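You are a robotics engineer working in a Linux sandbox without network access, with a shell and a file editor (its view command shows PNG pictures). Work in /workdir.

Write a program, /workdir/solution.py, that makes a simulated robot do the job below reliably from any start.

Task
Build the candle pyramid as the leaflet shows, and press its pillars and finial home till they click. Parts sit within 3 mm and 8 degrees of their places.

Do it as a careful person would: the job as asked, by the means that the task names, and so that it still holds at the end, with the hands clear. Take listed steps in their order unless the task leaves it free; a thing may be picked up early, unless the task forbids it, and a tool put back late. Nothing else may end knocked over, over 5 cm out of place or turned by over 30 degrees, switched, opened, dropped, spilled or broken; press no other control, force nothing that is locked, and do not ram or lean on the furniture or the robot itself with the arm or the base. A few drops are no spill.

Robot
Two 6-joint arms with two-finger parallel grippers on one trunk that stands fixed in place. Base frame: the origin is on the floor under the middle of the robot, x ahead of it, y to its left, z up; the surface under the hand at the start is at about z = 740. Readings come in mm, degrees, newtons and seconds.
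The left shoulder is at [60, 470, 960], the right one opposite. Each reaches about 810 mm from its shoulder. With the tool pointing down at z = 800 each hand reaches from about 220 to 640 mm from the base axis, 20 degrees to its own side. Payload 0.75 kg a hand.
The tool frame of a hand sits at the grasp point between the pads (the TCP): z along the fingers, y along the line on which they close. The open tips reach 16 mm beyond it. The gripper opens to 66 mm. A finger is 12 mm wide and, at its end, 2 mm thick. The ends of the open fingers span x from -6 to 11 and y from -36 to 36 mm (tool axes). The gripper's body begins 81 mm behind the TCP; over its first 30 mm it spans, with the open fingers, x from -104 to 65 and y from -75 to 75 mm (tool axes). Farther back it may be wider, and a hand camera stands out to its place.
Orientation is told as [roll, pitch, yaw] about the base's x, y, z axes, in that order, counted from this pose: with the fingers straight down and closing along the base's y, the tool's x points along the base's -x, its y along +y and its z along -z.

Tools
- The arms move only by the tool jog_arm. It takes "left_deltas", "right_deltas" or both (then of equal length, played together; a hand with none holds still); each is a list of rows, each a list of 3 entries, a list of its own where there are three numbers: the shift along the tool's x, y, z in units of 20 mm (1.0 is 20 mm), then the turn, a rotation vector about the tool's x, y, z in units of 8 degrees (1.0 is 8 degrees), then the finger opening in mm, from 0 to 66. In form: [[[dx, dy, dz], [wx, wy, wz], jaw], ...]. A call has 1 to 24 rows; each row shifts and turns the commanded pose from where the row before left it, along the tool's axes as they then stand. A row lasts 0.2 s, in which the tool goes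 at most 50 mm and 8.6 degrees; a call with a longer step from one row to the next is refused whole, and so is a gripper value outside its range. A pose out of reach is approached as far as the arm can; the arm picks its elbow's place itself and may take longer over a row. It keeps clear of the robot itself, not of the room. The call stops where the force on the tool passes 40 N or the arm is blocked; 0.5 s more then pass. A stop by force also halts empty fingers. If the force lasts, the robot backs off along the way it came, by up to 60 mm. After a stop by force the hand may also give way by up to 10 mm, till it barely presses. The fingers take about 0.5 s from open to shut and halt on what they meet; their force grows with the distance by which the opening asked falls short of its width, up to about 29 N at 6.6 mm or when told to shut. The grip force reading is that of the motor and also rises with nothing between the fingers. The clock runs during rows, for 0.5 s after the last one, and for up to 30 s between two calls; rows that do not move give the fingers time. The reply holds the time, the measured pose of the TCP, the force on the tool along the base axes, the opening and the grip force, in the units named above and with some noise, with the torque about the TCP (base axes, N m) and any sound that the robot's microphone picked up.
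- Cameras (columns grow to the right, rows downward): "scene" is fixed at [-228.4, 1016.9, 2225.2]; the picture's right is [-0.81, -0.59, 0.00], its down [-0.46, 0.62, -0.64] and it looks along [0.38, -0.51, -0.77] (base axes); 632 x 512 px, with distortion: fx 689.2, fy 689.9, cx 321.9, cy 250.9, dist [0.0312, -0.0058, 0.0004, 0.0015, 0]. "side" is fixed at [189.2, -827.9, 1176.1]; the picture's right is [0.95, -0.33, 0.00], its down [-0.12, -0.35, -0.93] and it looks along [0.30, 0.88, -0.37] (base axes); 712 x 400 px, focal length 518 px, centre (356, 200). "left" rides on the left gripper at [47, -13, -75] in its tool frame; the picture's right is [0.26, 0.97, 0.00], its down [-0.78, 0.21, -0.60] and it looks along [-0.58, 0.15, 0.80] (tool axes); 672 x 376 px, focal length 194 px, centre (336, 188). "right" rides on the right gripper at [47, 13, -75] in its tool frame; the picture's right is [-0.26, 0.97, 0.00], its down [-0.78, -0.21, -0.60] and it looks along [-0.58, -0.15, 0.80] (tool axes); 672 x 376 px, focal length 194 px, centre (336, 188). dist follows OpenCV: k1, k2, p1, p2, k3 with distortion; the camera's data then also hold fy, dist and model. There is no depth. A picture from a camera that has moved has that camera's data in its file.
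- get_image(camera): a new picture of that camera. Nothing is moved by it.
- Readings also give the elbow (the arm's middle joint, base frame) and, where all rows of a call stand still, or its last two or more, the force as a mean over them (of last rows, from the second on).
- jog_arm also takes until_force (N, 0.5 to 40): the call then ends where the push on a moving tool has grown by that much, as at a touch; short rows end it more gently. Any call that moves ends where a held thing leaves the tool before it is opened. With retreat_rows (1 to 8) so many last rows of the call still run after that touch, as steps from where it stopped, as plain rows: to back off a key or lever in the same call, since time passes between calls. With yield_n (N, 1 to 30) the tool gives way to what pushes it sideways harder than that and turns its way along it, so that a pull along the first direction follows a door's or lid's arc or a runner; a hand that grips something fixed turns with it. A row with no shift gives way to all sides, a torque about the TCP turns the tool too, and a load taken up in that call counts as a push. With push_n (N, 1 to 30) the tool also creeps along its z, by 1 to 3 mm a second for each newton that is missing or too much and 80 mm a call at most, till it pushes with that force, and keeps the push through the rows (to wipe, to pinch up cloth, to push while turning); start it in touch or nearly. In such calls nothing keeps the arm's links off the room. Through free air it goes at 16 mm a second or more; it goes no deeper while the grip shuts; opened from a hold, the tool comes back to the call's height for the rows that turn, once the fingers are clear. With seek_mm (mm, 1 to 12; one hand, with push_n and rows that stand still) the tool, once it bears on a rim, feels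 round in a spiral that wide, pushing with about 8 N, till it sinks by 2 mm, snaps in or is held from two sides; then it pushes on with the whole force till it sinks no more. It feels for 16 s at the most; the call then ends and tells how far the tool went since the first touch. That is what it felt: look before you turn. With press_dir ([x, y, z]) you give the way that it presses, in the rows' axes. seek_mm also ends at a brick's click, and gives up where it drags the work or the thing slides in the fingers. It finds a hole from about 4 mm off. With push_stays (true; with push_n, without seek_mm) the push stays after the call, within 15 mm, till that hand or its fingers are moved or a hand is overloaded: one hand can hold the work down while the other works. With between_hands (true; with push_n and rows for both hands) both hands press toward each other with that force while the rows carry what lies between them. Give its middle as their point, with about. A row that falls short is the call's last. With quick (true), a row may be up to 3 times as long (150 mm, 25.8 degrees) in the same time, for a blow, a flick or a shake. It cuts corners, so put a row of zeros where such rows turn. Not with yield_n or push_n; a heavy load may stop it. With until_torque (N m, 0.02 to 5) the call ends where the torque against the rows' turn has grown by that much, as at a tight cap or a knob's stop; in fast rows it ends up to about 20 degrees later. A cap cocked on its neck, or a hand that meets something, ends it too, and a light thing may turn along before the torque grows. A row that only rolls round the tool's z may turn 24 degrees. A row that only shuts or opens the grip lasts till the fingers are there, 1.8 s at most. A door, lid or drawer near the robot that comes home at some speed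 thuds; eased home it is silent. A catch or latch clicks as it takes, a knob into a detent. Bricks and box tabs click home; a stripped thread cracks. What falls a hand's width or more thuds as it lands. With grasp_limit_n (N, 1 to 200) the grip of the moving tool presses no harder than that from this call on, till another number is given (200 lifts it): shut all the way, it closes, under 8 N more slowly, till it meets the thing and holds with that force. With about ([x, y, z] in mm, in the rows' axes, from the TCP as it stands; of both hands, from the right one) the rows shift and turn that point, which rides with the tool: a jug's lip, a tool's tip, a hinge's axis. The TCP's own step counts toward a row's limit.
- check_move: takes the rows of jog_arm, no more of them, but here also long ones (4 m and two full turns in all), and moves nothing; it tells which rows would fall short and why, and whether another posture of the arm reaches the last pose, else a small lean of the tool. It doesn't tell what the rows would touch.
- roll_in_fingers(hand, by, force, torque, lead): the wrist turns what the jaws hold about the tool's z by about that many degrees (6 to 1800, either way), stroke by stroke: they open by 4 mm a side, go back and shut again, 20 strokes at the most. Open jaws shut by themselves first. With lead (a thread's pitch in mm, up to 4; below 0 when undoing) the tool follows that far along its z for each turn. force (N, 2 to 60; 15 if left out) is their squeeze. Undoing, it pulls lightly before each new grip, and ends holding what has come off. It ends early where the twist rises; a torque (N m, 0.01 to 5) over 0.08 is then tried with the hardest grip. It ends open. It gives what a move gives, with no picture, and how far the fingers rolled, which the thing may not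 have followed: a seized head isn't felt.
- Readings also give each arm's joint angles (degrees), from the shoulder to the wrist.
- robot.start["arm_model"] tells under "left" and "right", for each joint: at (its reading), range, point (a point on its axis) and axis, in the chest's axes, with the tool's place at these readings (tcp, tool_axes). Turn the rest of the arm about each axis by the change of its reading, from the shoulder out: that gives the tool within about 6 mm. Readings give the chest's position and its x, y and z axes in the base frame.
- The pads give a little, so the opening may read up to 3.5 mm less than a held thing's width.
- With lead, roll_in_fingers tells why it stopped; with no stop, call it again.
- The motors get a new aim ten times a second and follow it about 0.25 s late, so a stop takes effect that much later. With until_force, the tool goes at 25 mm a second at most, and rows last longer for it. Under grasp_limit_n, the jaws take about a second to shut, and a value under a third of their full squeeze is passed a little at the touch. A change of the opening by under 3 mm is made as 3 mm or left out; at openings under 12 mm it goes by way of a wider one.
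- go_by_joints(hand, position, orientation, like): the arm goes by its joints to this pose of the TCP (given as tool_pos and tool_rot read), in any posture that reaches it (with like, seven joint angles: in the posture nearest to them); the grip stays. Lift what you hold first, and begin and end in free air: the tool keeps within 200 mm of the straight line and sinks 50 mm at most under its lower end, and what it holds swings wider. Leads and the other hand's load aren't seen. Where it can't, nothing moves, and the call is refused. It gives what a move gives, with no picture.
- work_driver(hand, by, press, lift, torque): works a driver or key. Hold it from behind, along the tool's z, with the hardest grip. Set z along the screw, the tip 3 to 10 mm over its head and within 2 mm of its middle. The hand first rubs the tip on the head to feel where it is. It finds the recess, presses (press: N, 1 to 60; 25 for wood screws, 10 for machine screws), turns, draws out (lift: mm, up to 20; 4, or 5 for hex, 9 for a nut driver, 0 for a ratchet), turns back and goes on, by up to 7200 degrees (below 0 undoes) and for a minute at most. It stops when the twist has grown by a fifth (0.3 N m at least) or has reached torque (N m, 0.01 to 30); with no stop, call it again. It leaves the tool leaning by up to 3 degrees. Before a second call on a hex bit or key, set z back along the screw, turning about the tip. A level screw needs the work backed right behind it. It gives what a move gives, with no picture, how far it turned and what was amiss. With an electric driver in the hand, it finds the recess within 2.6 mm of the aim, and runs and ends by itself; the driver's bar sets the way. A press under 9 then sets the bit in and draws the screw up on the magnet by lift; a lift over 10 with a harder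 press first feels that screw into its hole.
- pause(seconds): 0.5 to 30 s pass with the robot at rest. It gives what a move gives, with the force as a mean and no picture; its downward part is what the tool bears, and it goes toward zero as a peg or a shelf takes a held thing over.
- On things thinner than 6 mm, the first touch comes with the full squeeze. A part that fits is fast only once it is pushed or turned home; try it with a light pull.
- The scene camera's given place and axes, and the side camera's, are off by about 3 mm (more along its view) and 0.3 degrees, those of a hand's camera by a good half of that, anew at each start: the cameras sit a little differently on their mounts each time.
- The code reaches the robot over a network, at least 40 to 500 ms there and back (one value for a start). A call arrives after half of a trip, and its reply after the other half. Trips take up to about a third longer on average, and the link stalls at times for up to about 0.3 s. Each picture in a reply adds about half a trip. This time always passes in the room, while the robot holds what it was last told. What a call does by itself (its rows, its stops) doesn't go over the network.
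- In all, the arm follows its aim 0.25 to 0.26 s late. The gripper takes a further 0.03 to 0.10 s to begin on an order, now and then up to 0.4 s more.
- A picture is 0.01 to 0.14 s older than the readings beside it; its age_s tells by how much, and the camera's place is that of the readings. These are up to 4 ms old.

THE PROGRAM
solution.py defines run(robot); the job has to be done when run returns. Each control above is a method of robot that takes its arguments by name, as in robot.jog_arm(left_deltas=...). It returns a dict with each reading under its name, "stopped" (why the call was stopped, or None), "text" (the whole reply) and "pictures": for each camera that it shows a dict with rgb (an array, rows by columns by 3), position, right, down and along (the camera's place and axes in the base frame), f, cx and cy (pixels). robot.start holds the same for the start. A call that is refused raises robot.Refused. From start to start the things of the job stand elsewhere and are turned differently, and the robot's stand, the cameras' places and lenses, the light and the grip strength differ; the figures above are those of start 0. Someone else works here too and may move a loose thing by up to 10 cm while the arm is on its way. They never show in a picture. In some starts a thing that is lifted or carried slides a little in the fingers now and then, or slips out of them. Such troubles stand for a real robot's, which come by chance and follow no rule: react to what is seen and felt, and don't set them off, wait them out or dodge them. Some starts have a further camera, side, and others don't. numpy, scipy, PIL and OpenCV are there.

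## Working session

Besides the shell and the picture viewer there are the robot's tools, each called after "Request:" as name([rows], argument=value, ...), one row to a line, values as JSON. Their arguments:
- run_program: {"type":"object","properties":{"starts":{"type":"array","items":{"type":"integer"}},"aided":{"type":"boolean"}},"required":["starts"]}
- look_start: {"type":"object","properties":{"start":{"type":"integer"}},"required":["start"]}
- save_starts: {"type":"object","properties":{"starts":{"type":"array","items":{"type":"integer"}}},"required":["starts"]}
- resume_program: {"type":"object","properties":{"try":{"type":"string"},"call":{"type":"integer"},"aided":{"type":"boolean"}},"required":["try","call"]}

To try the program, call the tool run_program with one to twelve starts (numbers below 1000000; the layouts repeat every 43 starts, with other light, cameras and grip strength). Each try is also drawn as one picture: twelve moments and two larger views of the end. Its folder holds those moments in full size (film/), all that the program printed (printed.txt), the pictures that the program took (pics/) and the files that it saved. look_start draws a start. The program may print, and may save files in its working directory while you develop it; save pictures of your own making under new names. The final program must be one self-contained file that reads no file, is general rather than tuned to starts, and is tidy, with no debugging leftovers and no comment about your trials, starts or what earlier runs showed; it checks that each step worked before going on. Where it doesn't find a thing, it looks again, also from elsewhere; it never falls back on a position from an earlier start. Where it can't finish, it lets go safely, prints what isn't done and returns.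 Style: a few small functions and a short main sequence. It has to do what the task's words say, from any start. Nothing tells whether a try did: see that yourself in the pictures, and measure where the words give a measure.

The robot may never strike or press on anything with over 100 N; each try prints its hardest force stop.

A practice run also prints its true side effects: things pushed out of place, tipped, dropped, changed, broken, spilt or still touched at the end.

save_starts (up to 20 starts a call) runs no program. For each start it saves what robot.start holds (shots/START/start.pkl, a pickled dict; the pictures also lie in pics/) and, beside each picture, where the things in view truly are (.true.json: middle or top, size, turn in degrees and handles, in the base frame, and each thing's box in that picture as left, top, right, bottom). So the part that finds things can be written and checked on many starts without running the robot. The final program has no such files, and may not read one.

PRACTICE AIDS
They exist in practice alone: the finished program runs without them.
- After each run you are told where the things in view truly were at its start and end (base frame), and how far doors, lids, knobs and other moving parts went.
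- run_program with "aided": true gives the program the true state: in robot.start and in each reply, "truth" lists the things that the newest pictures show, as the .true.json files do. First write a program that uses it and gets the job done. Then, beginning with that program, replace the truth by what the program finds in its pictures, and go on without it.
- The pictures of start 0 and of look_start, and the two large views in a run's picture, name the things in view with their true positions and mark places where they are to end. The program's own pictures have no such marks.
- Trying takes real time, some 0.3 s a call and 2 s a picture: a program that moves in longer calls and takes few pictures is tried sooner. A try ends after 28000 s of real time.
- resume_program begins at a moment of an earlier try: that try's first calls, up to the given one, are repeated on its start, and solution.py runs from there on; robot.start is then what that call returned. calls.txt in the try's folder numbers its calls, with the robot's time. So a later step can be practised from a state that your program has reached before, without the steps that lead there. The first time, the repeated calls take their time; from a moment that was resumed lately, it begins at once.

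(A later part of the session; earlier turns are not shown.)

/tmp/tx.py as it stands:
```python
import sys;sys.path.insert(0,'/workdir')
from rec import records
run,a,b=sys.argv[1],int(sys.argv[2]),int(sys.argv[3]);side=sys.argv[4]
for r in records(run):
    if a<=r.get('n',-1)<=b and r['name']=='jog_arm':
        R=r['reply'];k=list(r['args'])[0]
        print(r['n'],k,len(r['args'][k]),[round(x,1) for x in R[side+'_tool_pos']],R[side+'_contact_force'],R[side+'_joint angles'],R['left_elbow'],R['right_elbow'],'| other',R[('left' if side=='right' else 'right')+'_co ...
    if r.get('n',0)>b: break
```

Request:
run_program(starts=[410,422,405,396,414,398,389,424,417,409,401,428])

```text
start 410: the program ran to its end; ended at 1338 s after 787 calls; force stops 2, the hardest at 43 N; side effects: none; picture: runs/019_start410/film.png
truly, at the start (base frame, mm): pyramid base middle [524.0, 122.0, 755.0], turned -80.0 degrees; turntable middle [327.0, -196.0, 769.0], turned 126.0 degrees; wooden fir middle [617.0, -70.0, 768.0], turned -148.0 degrees; toadstool middle [416.0, -410.0, 750.0], turned 150.0 degrees; snowman middle [418.0, -196.0, 774.0], turned 7.0 degrees; pyramid candle middle [491.0, -96.0, 782.0], turned -92.0 degrees; pyramid candle middle [488.0, -158.0, 782.0], turned -92.0 degrees; pyramid candle middle [485.0, -220.0, 782.0], turned -92.0 degrees; pyramid candle middle [483.0, -282.0, 782.0], turned -92.0 degrees; brass spindle middle [565.0, -289.0, 817.0], turned -92.0 degrees; yoke middle [518.0, 361.0, 761.0], turned 1.0 degrees; rotor hub middle [331.0, 272.0, 762.0], turned 95.0 degrees; vane middle [335.0, 462.0, 766.0], turned -89.0 degrees; vane middle [383.0, 463.0, 766.0], turned -89.0 degrees; vane middle [431.0,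 464.0, 766.0], turned -89.0 degrees; vane middle [479.0, 465.0, 766.0], turned -89.0 degrees
truly, at the end (base frame, mm): pyramid base middle [344.0, 41.0, 755.0], turned -48.0 degrees; turntable middle [344.0, 41.0, 777.0], turned 51.0 degrees; wooden fir middle [368.0, 35.0, 809.0], turned -167.0 degrees; toadstool middle [331.0, 69.0, 801.0], turned -20.0 degrees; snowman middle [327.0, 15.0, 804.0], turned 77.0 degrees; pyramid candle middle [521.0, -17.0, 747.0], turned 166.0 degrees; pyramid candle middle [266.0, 39.0, 790.0], turned -68.0 degrees; pyramid candle middle [333.0, -36.0, 790.0], turned -80.0 degrees; pyramid candle middle [559.0, 52.0, 747.0], turned 136.0 degrees; brass spindle middle [344.0, 41.0, 846.0], turned -82.0 degrees; yoke middle [345.0, 41.0, 875.0], turned -48.0 degrees; rotor hub middle [345.0, 40.0, 914.0], turned 68.0 degrees; vane middle [407.0, 185.0, 766.0], turned -44.0 degrees; vane middle [421.0, 382.0, 750.0], turned 14.0 degrees; vane middle [323.0, -16.0, 923.0], turned -112.0 degrees; vane middle [370.0, 95.0, 924.0], turned 65.0 degrees
ok 1337.3

start 422: the program ran to its end; ended at 1014 s after 663 calls; force stops 1, the hardest at 47 N; side effects: none; picture: runs/019_start422/film.png
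truly, at the start (base frame, mm): pyramid base middle [504.0, 100.0, 755.0], turned -172.0 degrees; turntable middle [336.0, -120.0, 769.0], turned 144.0 degrees; wooden fir middle [327.0, -282.0, 776.0], turned 111.0 degrees; toadstool middle [440.0, -288.0, 770.0], turned 30.0 degrees; snowman middle [408.0, -213.0, 774.0], turned 136.0 degrees; pyramid candle middle [480.0, -99.0, 782.0], turned -88.0 degrees; pyramid candle middle [482.0, -161.0, 782.0], turned -88.0 degrees; pyramid candle middle [483.0, -223.0, 782.0], turned -88.0 degrees; pyramid candle middle [485.0, -285.0, 782.0], turned -88.0 degrees; brass spindle middle [568.0, -287.0, 817.0], turned -88.0 degrees; yoke middle [520.0, 365.0, 761.0], turned 0.0 degrees; rotor hub middle [372.0, 280.0, 762.0], turned 10.0 degrees; vane middle [346.0, 441.0, 751.0], turned -17.0 degrees; vane middle [305.0, 356.0, 752.0], turned -98.0 degrees; vane middle [386.0, 531.0, 759.0], turned -162.0 degrees; vane middle [484.0, 470.0, 766.0], turned -90.0 degrees
truly, at the end (base frame, mm): pyramid base middle [356.0, 80.0, 755.0], turned 142.0 degrees; turntable middle [356.0, 80.0, 777.0], turned 101.0 degrees; wooden fir middle [364.0, 51.0, 806.0], turned 54.0 degrees; toadstool middle [378.0, 102.0, 801.0], turned 126.0 degrees; snowman middle [326.0, 88.0, 804.0], turned 72.0 degrees; pyramid candle middle [358.0, 2.0, 790.0], turned -72.0 degrees; pyramid candle middle [280.0, 64.0, 790.0], turned -88.0 degrees; pyramid candle middle [432.0, 96.0, 790.0], turned -6.0 degrees; pyramid candle middle [354.0, 158.0, 790.0], turned -106.0 degrees; brass spindle middle [356.0, 80.0, 846.0], turned -37.0 degrees; yoke middle [356.0, 80.0, 875.0], turned -38.0 degrees; rotor hub middle [356.0, 78.0, 914.0],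 turned -6.0 degrees; vane middle [296.0, 84.0, 923.0], turned 174.0 degrees; vane middle [331.0, 133.0, 924.0], turned 114.0 degrees; vane middle [321.0, 29.0, 922.0], turned -126.0 degrees; vane middle [391.0, 127.0, 924.0], turned 54.0 degrees
The pyramid is built.
ok 1013.7

start 405: the program ran to its end; ended at 1384 s after 780 calls; force stops 0; side effects: none; picture: runs/019_start405/film.png
truly, at the start (base frame, mm): pyramid base middle [551.0, -45.0, 755.0], turned -81.0 degrees; turntable middle [395.0, -259.0, 769.0], turned -49.0 degrees; wooden fir middle [367.0, -409.0, 776.0], turned -123.0 degrees; toadstool middle [429.0, -405.0, 770.0], turned -61.0 degrees; snowman middle [413.0, -531.0, 751.0], turned 0.0 degrees; pyramid candle middle [539.0, -244.0, 782.0], turned -89.0 degrees; pyramid candle middle [541.0, -306.0, 782.0], turned -89.0 degrees; pyramid candle middle [542.0, -368.0, 782.0], turned -89.0 degrees; pyramid candle middle [544.0, -430.0, 782.0], turned -89.0 degrees; brass spindle middle [626.0, -431.0, 817.0], turned -89.0 degrees; yoke middle [576.0, 214.0, 761.0], turned 2.0 degrees; rotor hub middle [374.0, 172.0, 762.0], turned -175.0 degrees; vane middle [342.0, 264.0, 750.0], turned -98.0 degrees; vane middle [440.0, 314.0, 766.0], turned -88.0 degrees; vane middle [488.0, 316.0, 766.0], turned -88.0 degrees; vane middle [536.0, 317.0, 766.0], turned -88.0 degrees
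truly, at the end (base frame, mm): pyramid base middle [467.0, 5.0, 755.0], turned -40.0 degrees; turntable middle [467.0, 6.0, 777.0], turned 14.0 degrees; wooden fir middle [490.0, -15.0, 806.0], turned -8.0 degrees; toadstool middle [473.0, 36.0, 800.0], turned 28.0 degrees; snowman middle [438.0, -5.0, 804.0], turned 32.0 degrees; pyramid candle middle [466.0, -73.0, 790.0], turned -67.0 degrees; pyramid candle middle [390.0, -8.0, 790.0], turned -25.0 degrees; pyramid candle middle [544.0, 18.0, 790.0], turned -2.0 degrees; pyramid candle middle [467.0, 83.0, 790.0], turned 12.0 degrees; brass spindle middle [467.0, 5.0, 846.0], turned -52.0 degrees; yoke middle [467.0, 5.0, 875.0], turned -40.0 degrees; rotor hub middle [467.0, 5.0, 914.0], turned 122.0 degrees; vane middle [495.0, 58.0, 923.0], turned 62.0 degrees; vane middle [376.0, -159.0, 750.0], turned -53.0 degrees; vane middle [517.0, 288.0, 758.0], turned -1.0 degrees; vane middle [439.0, 243.0, 758.0], turned -49.0 degrees
ok 1383.9

start 396: the program ran to its end; ended at 1343 s after 725 calls; force stops 0; side effects: none; picture: runs/019_start396/film.png
truly, at the start (base frame, mm): pyramid base middle [553.0, 52.0, 755.0], turned 51.0 degrees; turntable middle [440.0, -175.0, 769.0], turned -92.0 degrees; wooden fir middle [391.0, -352.0, 776.0], turned -147.0 degrees; toadstool middle [511.0, -357.0, 770.0], turned -1.0 degrees; snowman middle [431.0, -276.0, 774.0], turned 78.0 degrees; pyramid candle middle [561.0, -144.0, 782.0], turned -92.0 degrees; pyramid candle middle [559.0, -206.0, 782.0], turned -92.0 degrees; pyramid candle middle [557.0, -268.0, 782.0], turned -92.0 degrees; pyramid candle middle [555.0, -330.0, 782.0], turned -92.0 degrees; brass spindle middle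 [637.0, -336.0, 817.0], turned -92.0 degrees; yoke middle [571.0, 315.0, 761.0], turned 8.0 degrees; rotor hub middle [383.0, 292.0, 762.0], turned -152.0 degrees; vane middle [378.0, 394.0, 766.0], turned -82.0 degrees; vane middle [425.0, 401.0, 766.0], turned -82.0 degrees; vane middle [473.0, 407.0, 766.0], turned -82.0 degrees; vane middle [520.0, 414.0, 766.0], turned -82.0 degrees
truly, at the end (base frame, mm): pyramid base middle [406.0, 25.0, 755.0], turned -33.0 degrees; turntable middle [406.0, 26.0, 777.0], turned -33.0 degrees; wooden fir middle [432.0, 42.0, 807.0], turned -44.0 degrees; toadstool middle [379.0, 40.0, 800.0], turned 86.0 degrees; snowman middle [407.0, -5.0, 804.0], turned 167.0 degrees; pyramid candle middle [398.0, 103.0, 790.0], turned -45.0 degrees; pyramid candle middle [331.0, 3.0, 790.0], turned -57.0 degrees; pyramid candle middle [415.0, -52.0, 790.0], turned -58.0 degrees; pyramid candle middle [481.0, 48.0, 790.0], turned -19.0 degrees; brass spindle middle [406.0, 26.0, 846.0], turned -42.0 degrees; yoke middle [406.0, 26.0, 875.0], turned -33.0 degrees; rotor hub middle [406.0, 26.0, 914.0], turned -71.0 degrees; vane middle [366.0, -19.0, 923.0], turned -131.0 degrees; vane middle [426.0, -31.0, 923.0], turned -71.0 degrees; vane middle [465.0, 15.0, 923.0], turned -11.0 degrees; vane middle [347.0, 37.0, 923.0], turned 169.0 degrees
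The pyramid is built.
ok 1342.7

start 414: the program ran to its end; ended at 964 s after 688 calls; force stops 0; side effects: none; picture: runs/019_start414/film.png
truly, at the start (base frame, mm): pyramid base middle [540.0, -31.0, 755.0], turned -2.0 degrees; turntable middle [358.0, -282.0, 761.0], turned -58.0 degrees; wooden fir middle [382.0, -391.0, 776.0], turned -74.0 degrees; toadstool middle [597.0, -465.0, 770.0], turned -8.0 degrees; snowman middle [511.0, -355.0, 774.0], turned 168.0 degrees; pyramid candle middle [559.0, -245.0, 782.0], turned -89.0 degrees; pyramid candle middle [560.0, -307.0, 782.0], turned -89.0 degrees; pyramid candle middle [561.0, -369.0, 782.0], turned -89.0 degrees; pyramid candle middle [562.0, -431.0, 782.0], turned -89.0 degrees; brass spindle middle [644.0, -434.0, 817.0], turned -89.0 degrees; yoke middle [583.0, 214.0, 761.0], turned -5.0 degrees; rotor hub middle [406.0, 183.0, 762.0], turned -122.0 degrees; vane middle [413.0, 335.0, 766.0], turned -95.0 degrees; vane middle [461.0, 330.0, 766.0], turned -95.0 degrees; vane middle [509.0, 326.0, 766.0], turned -95.0 degrees; vane middle [557.0, 322.0, 766.0], turned -95.0 degrees
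truly, at the end (base frame, mm): pyramid base middle [415.0, -9.0, 755.0], turned -33.0 degrees; turntable middle [415.0, -9.0, 777.0], turned -102.0 degrees; wooden fir middle [439.0, -27.0, 806.0], turned -91.0 degrees; toadstool middle [418.0, 22.0, 801.0], turned -53.0 degrees; snowman middle [386.0, -21.0, 804.0], turned -93.0 degrees; pyramid candle middle [489.0, 15.0, 790.0], turned -109.0 degrees; pyramid candle middle [405.0, 69.0, 790.0], turned -81.0 degrees; pyramid candle middle [424.0, -86.0, 790.0], turned -55.0 degrees; pyramid candle middle [340.0, -33.0, 790.0], turned -39.0 degrees; brass spindle middle [414.0, -9.0, 846.0], turned -51.0 degrees; yoke middle [414.0, -9.0, 875.0], turned -33.0 degrees; rotor hub middle [414.0, -10.0, 914.0], turned -110.0 degrees; vane middle [375.0, 36.0, 923.0], turned 130.0 degrees; vane middle [394.0, -67.0, 922.0], turned -110.0 degrees; vane middle [436.0, 46.0, 924.0], turned 69.0 degrees; vane middle [355.0, -21.0, 923.0], turned -170.0 degrees
Not done: the seat of a spindle, and what comes after.
ok 964.1

start 398: the program ran to its end; ended at 965 s after 658 calls; force stops 0; side effects: none; picture: runs/019_start398/film.png
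truly, at the start (base frame, mm): pyramid base middle [534.0, 48.0, 755.0], turned -103.0 degrees; turntable middle [369.0, -148.0, 769.0], turned -98.0 degrees; wooden fir middle [368.0, -275.0, 776.0], turned 20.0 degrees; toadstool middle [513.0, -481.0, 750.0], turned 56.0 degrees; snowman middle [449.0, -249.0, 774.0], turned 13.0 degrees; pyramid candle middle [546.0, -149.0, 782.0], turned -94.0 degrees; pyramid candle middle [542.0, -210.0, 782.0], turned -94.0 degrees; pyramid candle middle [537.0, -272.0, 782.0], turned -94.0 degrees; pyramid candle middle [533.0, -334.0, 782.0], turned -94.0 degrees; brass spindle middle [614.0, -344.0, 817.0], turned -94.0 degrees; yoke middle [591.0, 322.0, 761.0], turned -2.0 degrees; rotor hub middle [650.0, 223.0, 761.0], turned 83.0 degrees; vane middle [343.0, 244.0, 750.0], turned -103.0 degrees; vane middle [365.0, 481.0, 750.0], turned 83.0 degrees; vane middle [510.0, 429.0, 766.0], turned -92.0 degrees; vane middle [558.0, 428.0, 766.0], turned -92.0 degrees
truly, at the end (base frame, mm): pyramid base middle [415.0, 57.0, 755.0], turned -71.0 degrees; turntable middle [415.0, 57.0, 777.0], turned -143.0 degrees; wooden fir middle [438.0, 77.0, 806.0], turned -24.0 degrees; toadstool middle [386.0, 66.0, 801.0], turned 13.0 degrees; snowman middle [421.0, 27.0, 804.0], turned -14.0 degrees; pyramid candle middle [342.0, 84.0, 790.0], turned -92.0 degrees; pyramid candle middle [489.0, 30.0, 790.0], turned -111.0 degrees; pyramid candle middle [375.0, -10.0, 790.0], turned -80.0 degrees; pyramid candle middle [455.0, 124.0, 790.0], turned -103.0 degrees; brass spindle middle [416.0, 57.0, 846.0], turned -47.0 degrees; yoke middle [416.0, 57.0, 875.0], turned -71.0 degrees; rotor hub middle [416.0, 56.0, 914.0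], turned 99.0 degrees; vane middle [407.0, 115.0, 924.0], turned 99.0 degrees; vane middle [463.0, 94.0, 923.0], turned 39.0 degrees; vane middle [472.0, 35.0, 922.0], turned -21.0 degrees; vane middle [360.0, 77.0, 924.0], turned 159.0 degrees
The pyramid is built.
ok 965.0

start 389: the program ran to its end; ended at 1184 s after 699 calls; force stops 0; side effects: none; picture: runs/019_start389/film.png
truly, at the start (base frame, mm): pyramid base middle [543.0, 75.0, 755.0], turned -23.0 degrees; turntable middle [380.0, -142.0, 769.0], turned -23.0 degrees; wooden fir middle [356.0, -335.0, 768.0], turned 35.0 degrees; toadstool middle [483.0, -321.0, 770.0], turned 107.0 degrees; snowman middle [592.0, -232.0, 774.0], turned -176.0 degrees; pyramid candle middle [545.0, -140.0, 782.0], turned -90.0 degrees; pyramid candle middle [545.0, -202.0, 782.0], turned -90.0 degrees; pyramid candle middle [545.0, -264.0, 782.0], turned -90.0 degrees; pyramid candle middle [545.0, -326.0, 782.0], turned -90.0 degrees; brass spindle middle [627.0, -330.0, 817.0], turned -90.0 degrees; yoke middle [575.0, 328.0, 761.0], turned 2.0 degrees; rotor hub middle [357.0, 321.0, 760.0], turned -29.0 degrees; vane middle [392.0, 428.0, 766.0], turned -88.0 degrees; vane middle [440.0, 429.0, 766.0], turned -88.0 degrees; vane middle [488.0, 431.0, 766.0], turned -88.0 degrees; vane middle [536.0, 432.0, 766.0], turned -88.0 degrees
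truly, at the end (base frame, mm): pyramid base middle [411.0, 60.0, 755.0], turned -38.0 degrees; turntable middle [411.0, 60.0, 777.0], turned 43.0 degrees; wooden fir middle [402.0, 89.0, 806.0], turned -19.0 degrees; toadstool middle [391.0, 37.0, 800.0], turned 96.0 degrees; snowman middle [442.0, 54.0, 804.0], turned -153.0 degrees; pyramid candle middle [335.0, 44.0, 790.0], turned -71.0 degrees; pyramid candle middle [414.0, -18.0, 790.0], turned -92.0 degrees; pyramid candle middle [488.0, 76.0, 790.0], turned -117.0 degrees; pyramid candle middle [409.0, 138.0, 790.0], turned -90.0 degrees; brass spindle middle [411.0, 60.0, 846.0], turned -56.0 degrees; yoke middle [411.0, 60.0, 875.0], turned -38.0 degrees; rotor hub middle [410.0, 60.0, 914.0], turned 43.0 degrees; vane middle [468.0, 42.0, 923.0], turned -17.0 degrees; vane middle [454.0, 101.0, 923.0], turned 43.0 degrees; vane middle [366.0, 19.0, 923.0], turned -137.0 degrees; vane middle [424.0, 1.0, 923.0], turned -77.0 degrees
The pyramid is built.
ok 1183.7

start 424: the program ran to its end; ended at 811 s after 584 calls; force stops 0; side effects: none; picture: runs/019_start424/film.png
truly, at the start (base frame, mm): pyramid base middle [573.0, 4.0, 755.0], turned -96.0 degrees; turntable middle [349.0, -185.0, 760.0], turned -119.0 degrees; wooden fir middle [356.0, -361.0, 768.0], turned 131.0 degrees; toadstool middle [455.0, -428.0, 762.0], turned 168.0 degrees; snowman middle [591.0, -424.0, 766.0], turned -164.0 degrees; pyramid candle middle [545.0, -190.0, 782.0], turned -90.0 degrees; pyramid candle middle [545.0, -252.0, 782.0], turned -90.0 degrees; pyramid candle middle [545.0, -314.0, 782.0], turned -90.0 degrees; pyramid candle middle [545.0, -376.0, 782.0], turned -90.0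 degrees; brass spindle middle [627.0, -380.0, 817.0], turned -90.0 degrees; yoke middle [570.0, 265.0, 761.0], turned 0.0 degrees; rotor hub middle [374.0, 202.0, 762.0], turned 138.0 degrees; vane middle [390.0, 370.0, 766.0], turned -90.0 degrees; vane middle [438.0, 370.0, 766.0], turned -90.0 degrees; vane middle [486.0, 370.0, 766.0], turned -90.0 degrees; vane middle [534.0, 370.0, 766.0], turned -90.0 degrees
truly, at the end (base frame, mm): pyramid base middle [411.0, 0.0, 755.0], turned -58.0 degrees; turntable middle [411.0, 0.0, 777.0], turned 131.0 degrees; wooden fir middle [434.0, -21.0, 806.0], turned -127.0 degrees; toadstool middle [419.0, 30.0, 800.0], turned 151.0 degrees; snowman middle [382.0, -8.0, 804.0], turned -140.0 degrees; pyramid candle middle [488.0, -11.0, 790.0], turned -95.0 degrees; pyramid candle middle [334.0, 11.0, 790.0], turned -26.0 degrees; pyramid candle middle [386.0, -74.0, 790.0], turned -87.0 degrees; pyramid candle middle [436.0, 74.0, 790.0], turned -7.0 degrees; brass spindle middle [411.0, 0.0, 846.0], turned -42.0 degrees; yoke middle [412.0, 0.0, 875.0], turned -58.0 degrees; rotor hub middle [411.0, 0.0, 914.0], turned 73.0 degrees; vane middle [352.0, -14.0, 923.0], turned -167.0 degrees; vane middle [370.0, 44.0, 923.0], turned 133.0 degrees; vane middle [489.0, 370.0, 766.0], turned -90.0 degrees; vane middle [453.0, -43.0, 924.0], turned -44.0 degrees
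Not done: hub 1, and what comes after.
ok 811.0

start 417: the program ran to its end; ended at 1074 s after 635 calls; force stops 0; side effects: none; picture: runs/019_start417/film.png
truly, at the start (base frame, mm): pyramid base middle [572.0, 56.0, 755.0], turned -173.0 degrees; turntable middle [384.0, -129.0, 769.0], turned 17.0 degrees; wooden fir middle [355.0, -234.0, 768.0], turned 98.0 degrees; toadstool middle [519.0, -284.0, 770.0], turned 176.0 degrees; snowman middle [462.0, -285.0, 774.0], turned 3.0 degrees; pyramid candle middle [558.0, -137.0, 782.0], turned -88.0 degrees; pyramid candle middle [560.0, -199.0, 782.0], turned -88.0 degrees; pyramid candle middle [562.0, -261.0, 782.0], turned -88.0 degrees; pyramid candle middle [563.0, -323.0, 782.0], turned -88.0 degrees; brass spindle middle [646.0, -325.0, 817.0], turned -88.0 degrees; yoke middle [575.0, 330.0, 761.0], turned 2.0 degrees; rotor hub middle [374.0, 257.0, 762.0], turned 31.0 degrees; vane middle [392.0, 430.0, 766.0], turned -88.0 degrees; vane middle [440.0, 432.0, 766.0], turned -88.0 degrees; vane middle [488.0, 433.0, 766.0], turned -88.0 degrees; vane middle [536.0, 434.0, 766.0], turned -88.0 degrees
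truly, at the end (base frame, mm): pyramid base middle [410.0, 72.0, 755.0], turned 155.0 degrees; turntable middle [410.0, 72.0, 777.0], turned -17.0 degrees; wooden fir middle [380.0, 79.0, 807.0], turned 48.0 degrees; toadstool middle [420.0, 42.0, 800.0], turned -120.0 degrees; snowman middle [431.0, 95.0, 804.0], turned 81.0 degrees; pyramid candle middle [430.0, -3.0, 790.0], turned -53.0 degrees; pyramid candle middle [339.0, 39.0, 790.0], turned -48.0 degrees; pyramid candle middle [390.0, 147.0, 790.0], turned -104.0 degrees; pyramid candle middle [481.0, 106.0, 790.0], turned -119.0 degrees; brass spindle middle [411.0, 72.0, 846.0], turned -48.0 degrees; yoke middle [411.0, 72.0, 875.0], turned -25.0 degrees; rotor hub middle [412.0, 72.0, 914.0], turned -25.0 degrees; vane middle [407.0, 131.0, 923.0], turned 95.0 degrees; vane middle [417.0, 12.0, 923.0], turned -85.0 degrees; vane middle [363.0, 37.0, 923.0], turned -145.0 degrees; vane middle [461.0, 106.0, 923.0], turned 35.0 degrees
Not done: the seat of a spindle, and what comes after.
ok 1073.4

start 409: the program ran to its end; ended at 1282 s after 833 calls; force stops 0; side effects: none; picture: runs/019_start409/film.png
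truly, at the start (base frame, mm): pyramid base middle [597.0, -18.0, 755.0], turned 6.0 degrees; turntable middle [412.0, -220.0, 769.0], turned 95.0 degrees; wooden fir middle [397.0, -480.0, 750.0], turned -178.0 degrees; toadstool middle [490.0, -412.0, 770.0], turned 74.0 degrees; snowman middle [469.0, -346.0, 774.0], turned 38.0 degrees; pyramid candle middle [584.0, -196.0, 782.0], turned -91.0 degrees; pyramid candle middle [583.0, -258.0, 782.0], turned -91.0 degrees; pyramid candle middle [581.0, -320.0, 782.0], turned -91.0 degrees; pyramid candle middle [579.0, -382.0, 782.0], turned -91.0 degrees; brass spindle middle [661.0, -388.0, 817.0], turned -91.0 degrees; yoke middle [620.0, 265.0, 761.0], turned 0.0 degrees; rotor hub middle [421.0, 236.0, 762.0], turned 125.0 degrees; vane middle [440.0, 370.0, 766.0], turned -90.0 degrees; vane middle [488.0, 370.0, 766.0], turned -90.0 degrees; vane middle [536.0, 370.0, 766.0], turned -90.0 degrees; vane middle [598.0, 404.0, 751.0], turned -100.0 degrees
truly, at the end (base frame, mm): pyramid base middle [463.0, 20.0, 755.0], turned -34.0 degrees; turntable middle [463.0, 20.0, 777.0], turned 70.0 degrees; wooden fir middle [492.0, 28.0, 806.0], turned -18.0 degrees; toadstool middle [441.0, 42.0, 800.0], turned 83.0 degrees; snowman middle [455.0, -10.0, 804.0], turned 13.0 degrees; pyramid candle middle [470.0, -58.0, 790.0], turned -70.0 degrees; pyramid candle middle [387.0, -1.0, 790.0], turned -76.0 degrees; pyramid candle middle [455.0, 98.0, 790.0], turned -102.0 degrees; pyramid candle middle [538.0, 42.0, 790.0], turned -96.0 degrees; brass spindle middle [463.0, 21.0, 846.0], turned -58.0 degrees; yoke middle [463.0, 20.0, 875.0], turned -34.0 degrees; rotor hub middle [463.0, 21.0, 914.0],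 turned 155.0 degrees; vane middle [458.0, 81.0, 923.0], turned 95.0 degrees; vane middle [409.0, 47.0, 923.0], turned 155.0 degrees; vane middle [518.0, -4.0, 923.0], turned -25.0 degrees; vane middle [469.0, -39.0, 923.0], turned -85.0 degrees
ok 1281.7

start 401: the program ran to its end; ended at 1177 s after 719 calls; force stops 1, the hardest at 50 N; side effects: none; picture: runs/019_start401/film.png
truly, at the start (base frame, mm): pyramid base middle [536.0, 42.0, 755.0], turned -86.0 degrees; turntable middle [390.0, -134.0, 769.0], turned -16.0 degrees; wooden fir middle [364.0, -362.0, 776.0], turned 67.0 degrees; toadstool middle [465.0, -323.0, 770.0], turned 133.0 degrees; snowman middle [480.0, -372.0, 766.0], turned 117.0 degrees; pyramid candle middle [528.0, -138.0, 782.0], turned -90.0 degrees; pyramid candle middle [528.0, -200.0, 782.0], turned -90.0 degrees; pyramid candle middle [528.0, -262.0, 782.0], turned -90.0 degrees; pyramid candle middle [528.0, -324.0, 782.0], turned -90.0 degrees; brass spindle middle [611.0, -328.0, 817.0], turned -90.0 degrees; yoke middle [585.0, 329.0, 761.0], turned -5.0 degrees; rotor hub middle [427.0, 349.0, 762.0], turned -128.0 degrees; vane middle [414.0, 449.0, 766.0], turned -95.0 degrees; vane middle [462.0, 445.0, 766.0], turned -95.0 degrees; vane middle [510.0, 441.0, 766.0], turned -95.0 degrees; vane middle [558.0, 436.0, 766.0], turned -95.0 degrees
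truly, at the end (base frame, mm): pyramid base middle [412.0, 72.0, 755.0], turned -72.0 degrees; turntable middle [412.0, 72.0, 777.0], turned -68.0 degrees; wooden fir middle [443.0, 70.0, 806.0], turned 24.0 degrees; toadstool middle [398.0, 99.0, 800.0], turned 130.0 degrees; snowman middle [396.0, 46.0, 804.0], turned 90.0 degrees; pyramid candle middle [485.0, 42.0, 790.0], turned -111.0 degrees; pyramid candle middle [340.0, 101.0, 790.0], turned -97.0 degrees; pyramid candle middle [370.0, 6.0, 790.0], turned -97.0 degrees; pyramid candle middle [455.0, 138.0, 790.0], turned 19.0 degrees; brass spindle middle [412.0, 72.0, 846.0], turned -76.0 degrees; yoke middle [413.0, 72.0, 875.0], turned -72.0 degrees; rotor hub middle [412.0, 73.0, 914.0], turned -135.0 degrees; vane middle [455.0, 115.0, 923.0], turned 45.0 degrees; vane middle [396.0, 131.0, 923.0], turned 105.0 degrees; vane middle [428.0, 15.0, 923.0], turned -75.0 degrees; vane middle [471.0, 57.0, 923.0], turned -15.0 degrees
The pyramid is built.
ok 1177.0

start 428: the program ran to its end; ended at 952 s after 554 calls; force stops 0; side effects: none; picture: runs/019_start428/film.png
truly, at the start (base frame, mm): pyramid base middle [508.0, -50.0, 755.0], turned -100.0 degrees; turntable middle [383.0, -288.0, 769.0], turned -91.0 degrees; wooden fir middle [372.0, -195.0, 768.0], turned -25.0 degrees; toadstool middle [415.0, -466.0, 770.0], turned -156.0 degrees; snowman middle [404.0, -399.0, 774.0], turned -80.0 degrees; pyramid candle middle [504.0, -256.0, 782.0], turned -91.0 degrees; pyramid candle middle [503.0, -318.0, 782.0], turned -91.0 degrees; pyramid candle middle [501.0, -380.0, 782.0], turned -91.0 degrees; pyramid candle middle [500.0, -442.0, 782.0], turned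 -91.0 degrees; brass spindle middle [582.0, -447.0, 817.0], turned -91.0 degrees; yoke middle [525.0, 210.0, 761.0], turned 2.0 degrees; rotor hub middle [318.0, 206.0, 762.0], turned -67.0 degrees; vane middle [342.0, 310.0, 766.0], turned -88.0 degrees; vane middle [390.0, 312.0, 766.0], turned -88.0 degrees; vane middle [438.0, 313.0, 766.0], turned -88.0 degrees; vane middle [486.0, 314.0, 766.0], turned -88.0 degrees
truly, at the end (base frame, mm): pyramid base middle [358.0, 2.0, 755.0], turned -60.0 degrees; turntable middle [358.0, 2.0, 777.0], turned 0.0 degrees; wooden fir middle [371.0, 30.0, 807.0], turned 49.0 degrees; toadstool middle [327.0, 0.0, 800.0], turned -27.0 degrees; snowman middle [376.0, -23.0, 804.0], turned 70.0 degrees; pyramid candle middle [385.0, 75.0, 790.0], turned -22.0 degrees; pyramid candle middle [435.0, -11.0, 790.0], turned -24.0 degrees; pyramid candle middle [281.0, 16.0, 790.0], turned -3.0 degrees; pyramid candle middle [331.0, -71.0, 790.0], turned -8.0 degrees; brass spindle middle [357.0, 2.0, 846.0], turned -34.0 degrees; yoke middle [358.0, 2.0, 875.0], turned -60.0 degrees; rotor hub middle [357.0, 1.0, 914.0], turned 14.0 degrees; vane middle [373.0, 59.0, 924.0], turned 74.0 degrees; vane middle [298.0, -13.0, 922.0], turned -166.0 degrees; vane middle [398.0, -42.0, 923.0], turned -46.0 degrees; vane middle [340.0, -57.0, 922.0], turned -106.0 degrees
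The pyramid is built.
ok 951.4
```

View /workdir/runs/019_start398/film.png

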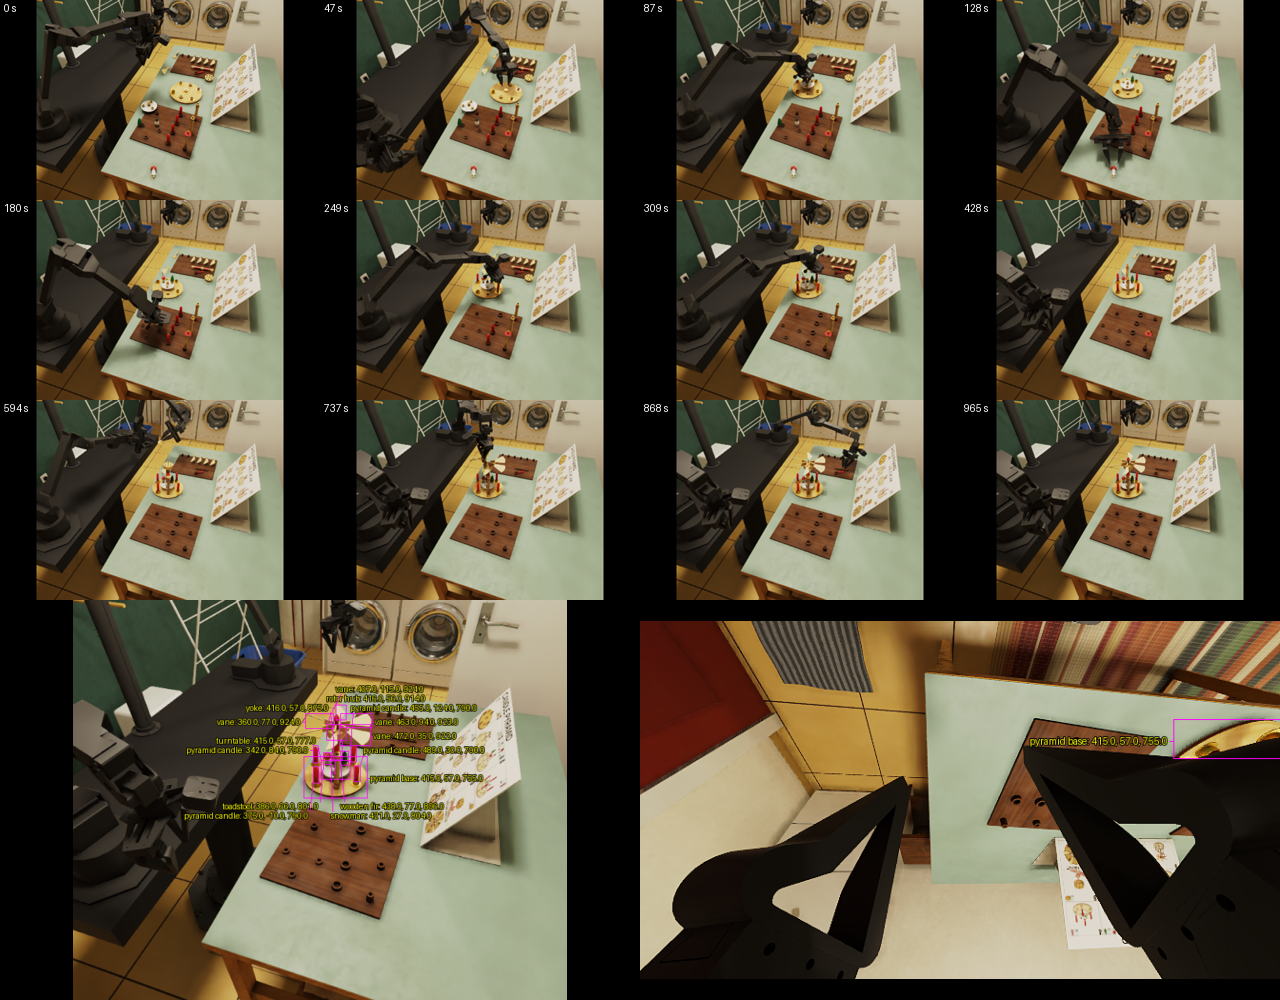

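```bash
cd /workdir; for s in 410 422 405 396 414 398 389 424 417 409 401 428; do echo "== $s $(tail -1 runs/019_start$s/out.txt | cut -c1-24) snaps $(grep -c 'heard.*snap' runs/019_start$s/out.txt) blocked $(grep -c BLOCKED runs/019_start$s/out.txt)"; grep "TROUBLE\|GIVING\|thud\|Error" runs/019_start$s/out.txt | sed 's/^\[\([0-9]*\) [0-9]* [0-9]*\]/\1/;s/TROUBLE //;s/ >> None heard://;s/stopped in row.*limit at/FORCE/;s/(the readings.*//' | tr '\n' ';' | cut -c1-1300; echo; done
```

```text
== 410  snaps 2 blocked 4
542 vane 5 it has shifted in the fingers;548 vane 5 FORCE 43 N ;553 vane 5 FORCE 40 N ;561 vane 5 it didn't stay where it was put;571 vane 5 it isn't where it was;581 vane 5 it isn't where it was;687 vane 5 it isn't where it was;704 vane 5 the hub isn't where it was;711 GIVING UP vane 5;722 finial 1 it isn't where it was;781 finial 1 it isn't where it was;    if time.time()-DEV['R'].t0>DEV['limit']: raise TimeoutError;TimeoutError;

== 422 [661 1009 4920] SITS yok snaps 3 blocked 1
523 vane 6 FORCE 47 N ;535 vane 6 the hands can't meet;647 the click of finial 1 stopped in row 2 (left hand): the held thing left the tool; the commanded pose is now the measured one;

== 405  snaps 2 blocked 11
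45 turntable 1 the base isn't where it was;419 spindle 1 its place has moved;657 vane 4 it didn't stay where it was put;679 vane 4 it didn't stay where it was put;716 vane 4 it didn't stay where it was put;    if time.time()-DEV['R'].t0>DEV['limit']: raise TimeoutError;TimeoutError;

== 396 [723 1336 5996] SITS yok snaps 3 blocked 1
35 the base it didn't stay where it was put;

== 414 [686 959 5006] SITS yoke snaps 3 blocked 7
659 the click of finial 1 it didn't click;

== 398 [656 960 4812] SITS yoke snaps 3 blocked 5
86 toadstool 1 the grip missed;94 toadstool 1 the grip missed;642 the click of finial 1 stopped in row 2 (left hand): the held thing left the tool; the commanded pose is now the measured one;

== 389 [697 1178 5540] SITS yok snaps 3 blocked 8
45 turntable 1 stopped in row 4 (right hand): the held thing left the tool; the commanded pose is now the measured one;579 vane 6 the fingers are held up;581 vane 6 no grip would do;683 the click of finial 1 stopped in row 4 (left hand): the held thing left the tool; the commanded pose is now the measured one;

== 424 [583 808 4105]   left (1 snaps 2 blocked 3
472 vane 4 something is in the way;

== 417 [633 1068 5485] SITS yok snaps 3 blocked 10

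== 409  snaps 2 blocked 32
35 the base it didn't stay where it was put;247 >> stopped in row 11 (right hand): the held thing left the tool; the commanded pose is now the measured one heard: thud, thud stopped in row 11 (right hand): the held thing left the tool; the commanded pose is now the measured one;247 pillar 1 stopped in row 11 (right hand): the held thing left the tool; the commanded pose is now the measured one;407 pillar 2 it doesn't go in;551 yoke 1 it doesn't go in;742 vane 2 it didn't stay where it was put;752 vane 2 it isn't where it was;    if time.time()-DEV['R'].t0>DEV['limit']: raise TimeoutError;TimeoutError;

== 401 [717 1172 5689] SITS yok snaps 3 blocked 6
569 finial 1 it isn't where it was;579 finial 1 it isn't where it was;591 finial 1 it isn't where it was;603 finial 1 it isn't where it was;620 finial 1 the fingers are held up;639 finial 1 FORCE 50 N ;687 the click of finial 1 it isn't where it was;703 the click of finial 1 stopped in row 5 (left hand): the held thing left the tool; the commanded pose is now the measured one;

== 428 [552 946 4677] SITS yoke snaps 3 blocked 0
35 the base it didn't stay where it was put;536 the click of finial 1 stopped in row 3 (left hand): the held thing left the tool; the commanded pose is now the measured one;
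```

```bash
cd /workdir; W=160 /tmp/lg 019 424 440 490 "twin\|PASS 234 inf\|  close\|near" | head -70
```

```text
440 at [0. 0. 4.] [-0.72 0.48 0.29 0.01 0.12 -0.22] [5.7 -6.5 1.1]
441 held (46, 0.56) [-0.02 -0.11 0.04 0.06 0. 0.17] 3.7 (165, 0.66)
442 at [0. 0. 3.6] [1.27 0.24 0.31 -0.13 -0.38 0.16] [-5.1 6.2 -1.9]
443 at [0. 0. 3.2] [0.47 -0.65 -0.33 -0.06 -0.26 0.05] [-5.3 6.1 -2.8]
444 at [0. 0. 3.2] [-0.16 -1.05 1.7 -0.33 -0.03 -0.07] [-4.6 4.9 -3.]
445 at [0. 0. 3.2] [-0.41 0.87 -1.9 0.25 0.12 -0.08] [0.9 -0.6 1.7]
446 at [-0. 0. -4.] [-1.02 1.21 3.76 -0.11 -0.08 -0.01] [6. -6.1 3.4]
446 BLOCKED vane (0, 0) -0.2
447 held (48, 0.52) [-0.02 -0.08 0.14 0.02 0.03 0.13] 3.7 (160, 0.67)
447 FELT vane [1.44 0.64 -0.26] [2.19 1.11 -0.37] [2.16 1.09 -0.06] [0.22 0.13 -0.97]
448 at [0. 0. 8.] [-1.35 -0.25 -0.23 -0.31 -0.16 -0.14] [-5.1 5.6 -2.4]
449 held (46, 0.54) [0. 0.01 0.01 0.01 0.01 0.] 3.7 (143, 0.68)
450 at [0. 0. 4.] [-0.8 -0.3 3.1 -0.3 -0.3 -0.22] [-1.5 1.3 0.5]
451 held (47, 0.57) [-0.01 -0.04 0.01 0.06 -0. 0.05] 3.7 (151, 0.67)
452 at [0. 0. 3.6] [0.13 0.63 -0.65 -0.03 0.1 -0.04] [-4.1 6.4 -1.3]
453 at [-0. 0. -4.] [-0.96 1.13 -1.13 0.23 0.27 -0.09] [1.6 -1.9 1.9]
454 at [-0. 0. -8.5] [-1.25 1.43 -0.99 0.23 0.27 -0.03] [0.4 -1.8 1.2]
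455 at [-0. 0. -17.5] [-0.11 0.19 2.51 -0.08 -0.12 -0.06] [0.1 1.1 8.4]
458 left (142, 0.50) True
458 SITS vane [-0.25 -0.21 0.18 2.28]
458 STEP vane 4
458 PASS 250 14.16 ('left', 10, array([0. , -1.5, -9.]), array([0.02, -0.18, -0.98]), 3)
458 PLAN vane left 6.14 [10. 0. 12.5] [0.31 -0. -0.95] [-1. 48. 70. -19. 65. 98.]
460 astray [0.11 -1.33 2.12 -0.09 -1.2 0.98]
461 doubted ('vane', 193, 0.13) ('vane', 265, 0.07)
461 near vane (131, 0.31) [-3.18 -8.76 -31.23 0.05 -0.97 -0.37]
461 moved? left board 970.0 0.34 -> 0.62 YES [1.24 -0.39 -0.01 -0. -0. -0.12]
463 doubted ('vane', 300, 0.06)
463 near vane (153, 0.59) [-0.8 -4.3 -15.76 -0.03 0.02 0.11]
465 width 3.7 5
467 doubted ('vane', 273, 0.05)
467 held (68, 0.59) [0.1 -0.04 0.08 -0.22 0.14 0.29] 3.7 None
467 carry 0 [-54. 46. 44. 12. 79. -43.]
468 astray [-0.68 1.68 -5.71 -0.79 2.92 0.81]
469 doubted ('base', 114, 0.13) ('vane', 309, 0.04) ('vane', 267, 0.21) ('yoke', 48, 0.15)
469 held (66, 0.56) [-0.1 0.31 -0.06 -0.31 -0.47 -0.27] 3.7 (260, 0.29)
469 moved? base 1100.0 0.17 -> 0.35 YES [-0.36 -1.25 0.01 -0. 0. -2.58]
469 moved? hub 958.0 0.35 -> 0.31 [-1.1 0.51 0.37 2.01 4.41 0.16]
470 astray [1. 1.83 -0.77 0.04 0.8 0.48]
470 at [0. 0. 8.] [-7.98 -7.52 15.14 -1.69 -0.97 -0.73] [3.3 -7. 0.]
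471 doubted ('vane', 64, 0.19)
471 held (68, 0.58) [-0.06 0.16 0.05 -0.13 -0.27 -0.16] 3.7 (278, 0.41)
471 moved? base 1173.0 0.41 -> 0.45 YES [0.4 0.3 -0. -0.01 -0. 0.4]
472 at [0. 0. 4.] [-5.19 -7.07 13.45 -1.42 -0.81 -0.6] [-4.7 3.6 9.]
472 TROUBLE vane 4 something is in the way
477 found hub None None
477 STEP hub 1
```

```bash
cd /workdir; export OMP_NUM_THREADS=1 OPENBLAS_NUM_THREADS=1; python3 /tmp/sh.py 019 "[(424,458),(424,461),(424,469),(424,471),(424,475),(424,477)]" "(1.0,(0,376,10,662),2)"; python3 /tmp/tx.py 019_start424 459 472 left | cut -c1-200
```

```text
459 left_deltas 24 [582.7, 351.9, 843.0] [0.8, -0.1, 1.9] [6.9, 45.0, 0.0, 63.4, 16.3, 73.9, -61.2] [311.9, 438.9, 1130.1] [-22.0, -454.8, 1254.1] | other [0.0, 0.4, 0.1] ["left joints allow a turn ab
460 left_deltas 4 [587.2, 410.0, 816.8] [0.4, 0.2, 0.4] [-0.1, 46.3, 0.0, 66.7, 18.8, 70.1, -96.5] [317.9, 470.1, 1124.1] [-22.0, -454.8, 1254.1] | other [0.0, 0.7, 1.0] ["left joints allow a turn abo
462 left_deltas 2 [586.3, 405.2, 800.9] [1.2, -0.1, 2.1] [0.4, 47.2, 0.0, 68.2, 19.3, 67.2, -97.9] [321.2, 468.0, 1120.0] [-22.0, -454.8, 1254.1] | other [0.7, 0.1, -0.1] ["left joints allow a turn ab
464 left_deltas 3 [585.7, 401.2, 785.7] [1.8, 0.4, 1.2] [0.9, 48.6, 0.0, 68.7, 19.6, 65.3, -98.2] [323.9, 466.1, 1114.1] [-22.0, -454.8, 1254.1] | other [0.6, 0.1, 0.9] ["left joints allow a turn abou
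465 left_deltas 2 [585.2, 401.3, 783.7] [3.1, 1.2, 3.3] [0.9, 48.8, 0.0, 68.7, 19.6, 65.3, -98.2] [325.1, 466.1, 1113.0] [-22.0, -454.8, 1254.1] | other [-0.6, -0.1, -0.7] ["left joints allow a turn a
466 left_deltas 5 [586.8, 400.2, 822.9] [0.5, 0.1, -2.5] [0.8, 45.2, 0.0, 67.7, 19.5, 69.4, -97.1] [315.1, 465.9, 1129.0] [-22.0, -454.8, 1254.1] | other [0.4, 0.3, -0.3] ["left joints allow a turn ab
468 left_deltas 13 [444.4, 21.0, 957.4] [-0.2, 3.0, -3.1] [53.7, 45.0, 0.0, 41.3, -12.7, 83.3, 42.0] [211.2, 265.0, 1130.0] [-22.0, -454.8, 1254.1] | other [0.5, -0.4, 0.1] ["left joints allow a turn 
470 left_deltas 3 [432.2, 0.9, 974.7] [3.3, -7.0, 0.0] [54.7, 43.1, 0.0, 41.9, -9.4, 80.3, 39.3] [203.9, 267.0, 1139.0] [-22.0, -454.8, 1254.1] | other [0.2, 0.4, 0.0] ["left joints allow a turn about
472 left_deltas 4 [435.7, 1.7, 969.0] [-4.7, 3.6, 9.0] [54.3, 44.6, 0.0, 39.9, -9.3, 81.6, 38.6] [208.0, 263.8, 1131.9] [-22.0, -454.8, 1254.1] | other [0.0, -0.3, 0.3] ["left joints allow a turn abou
```

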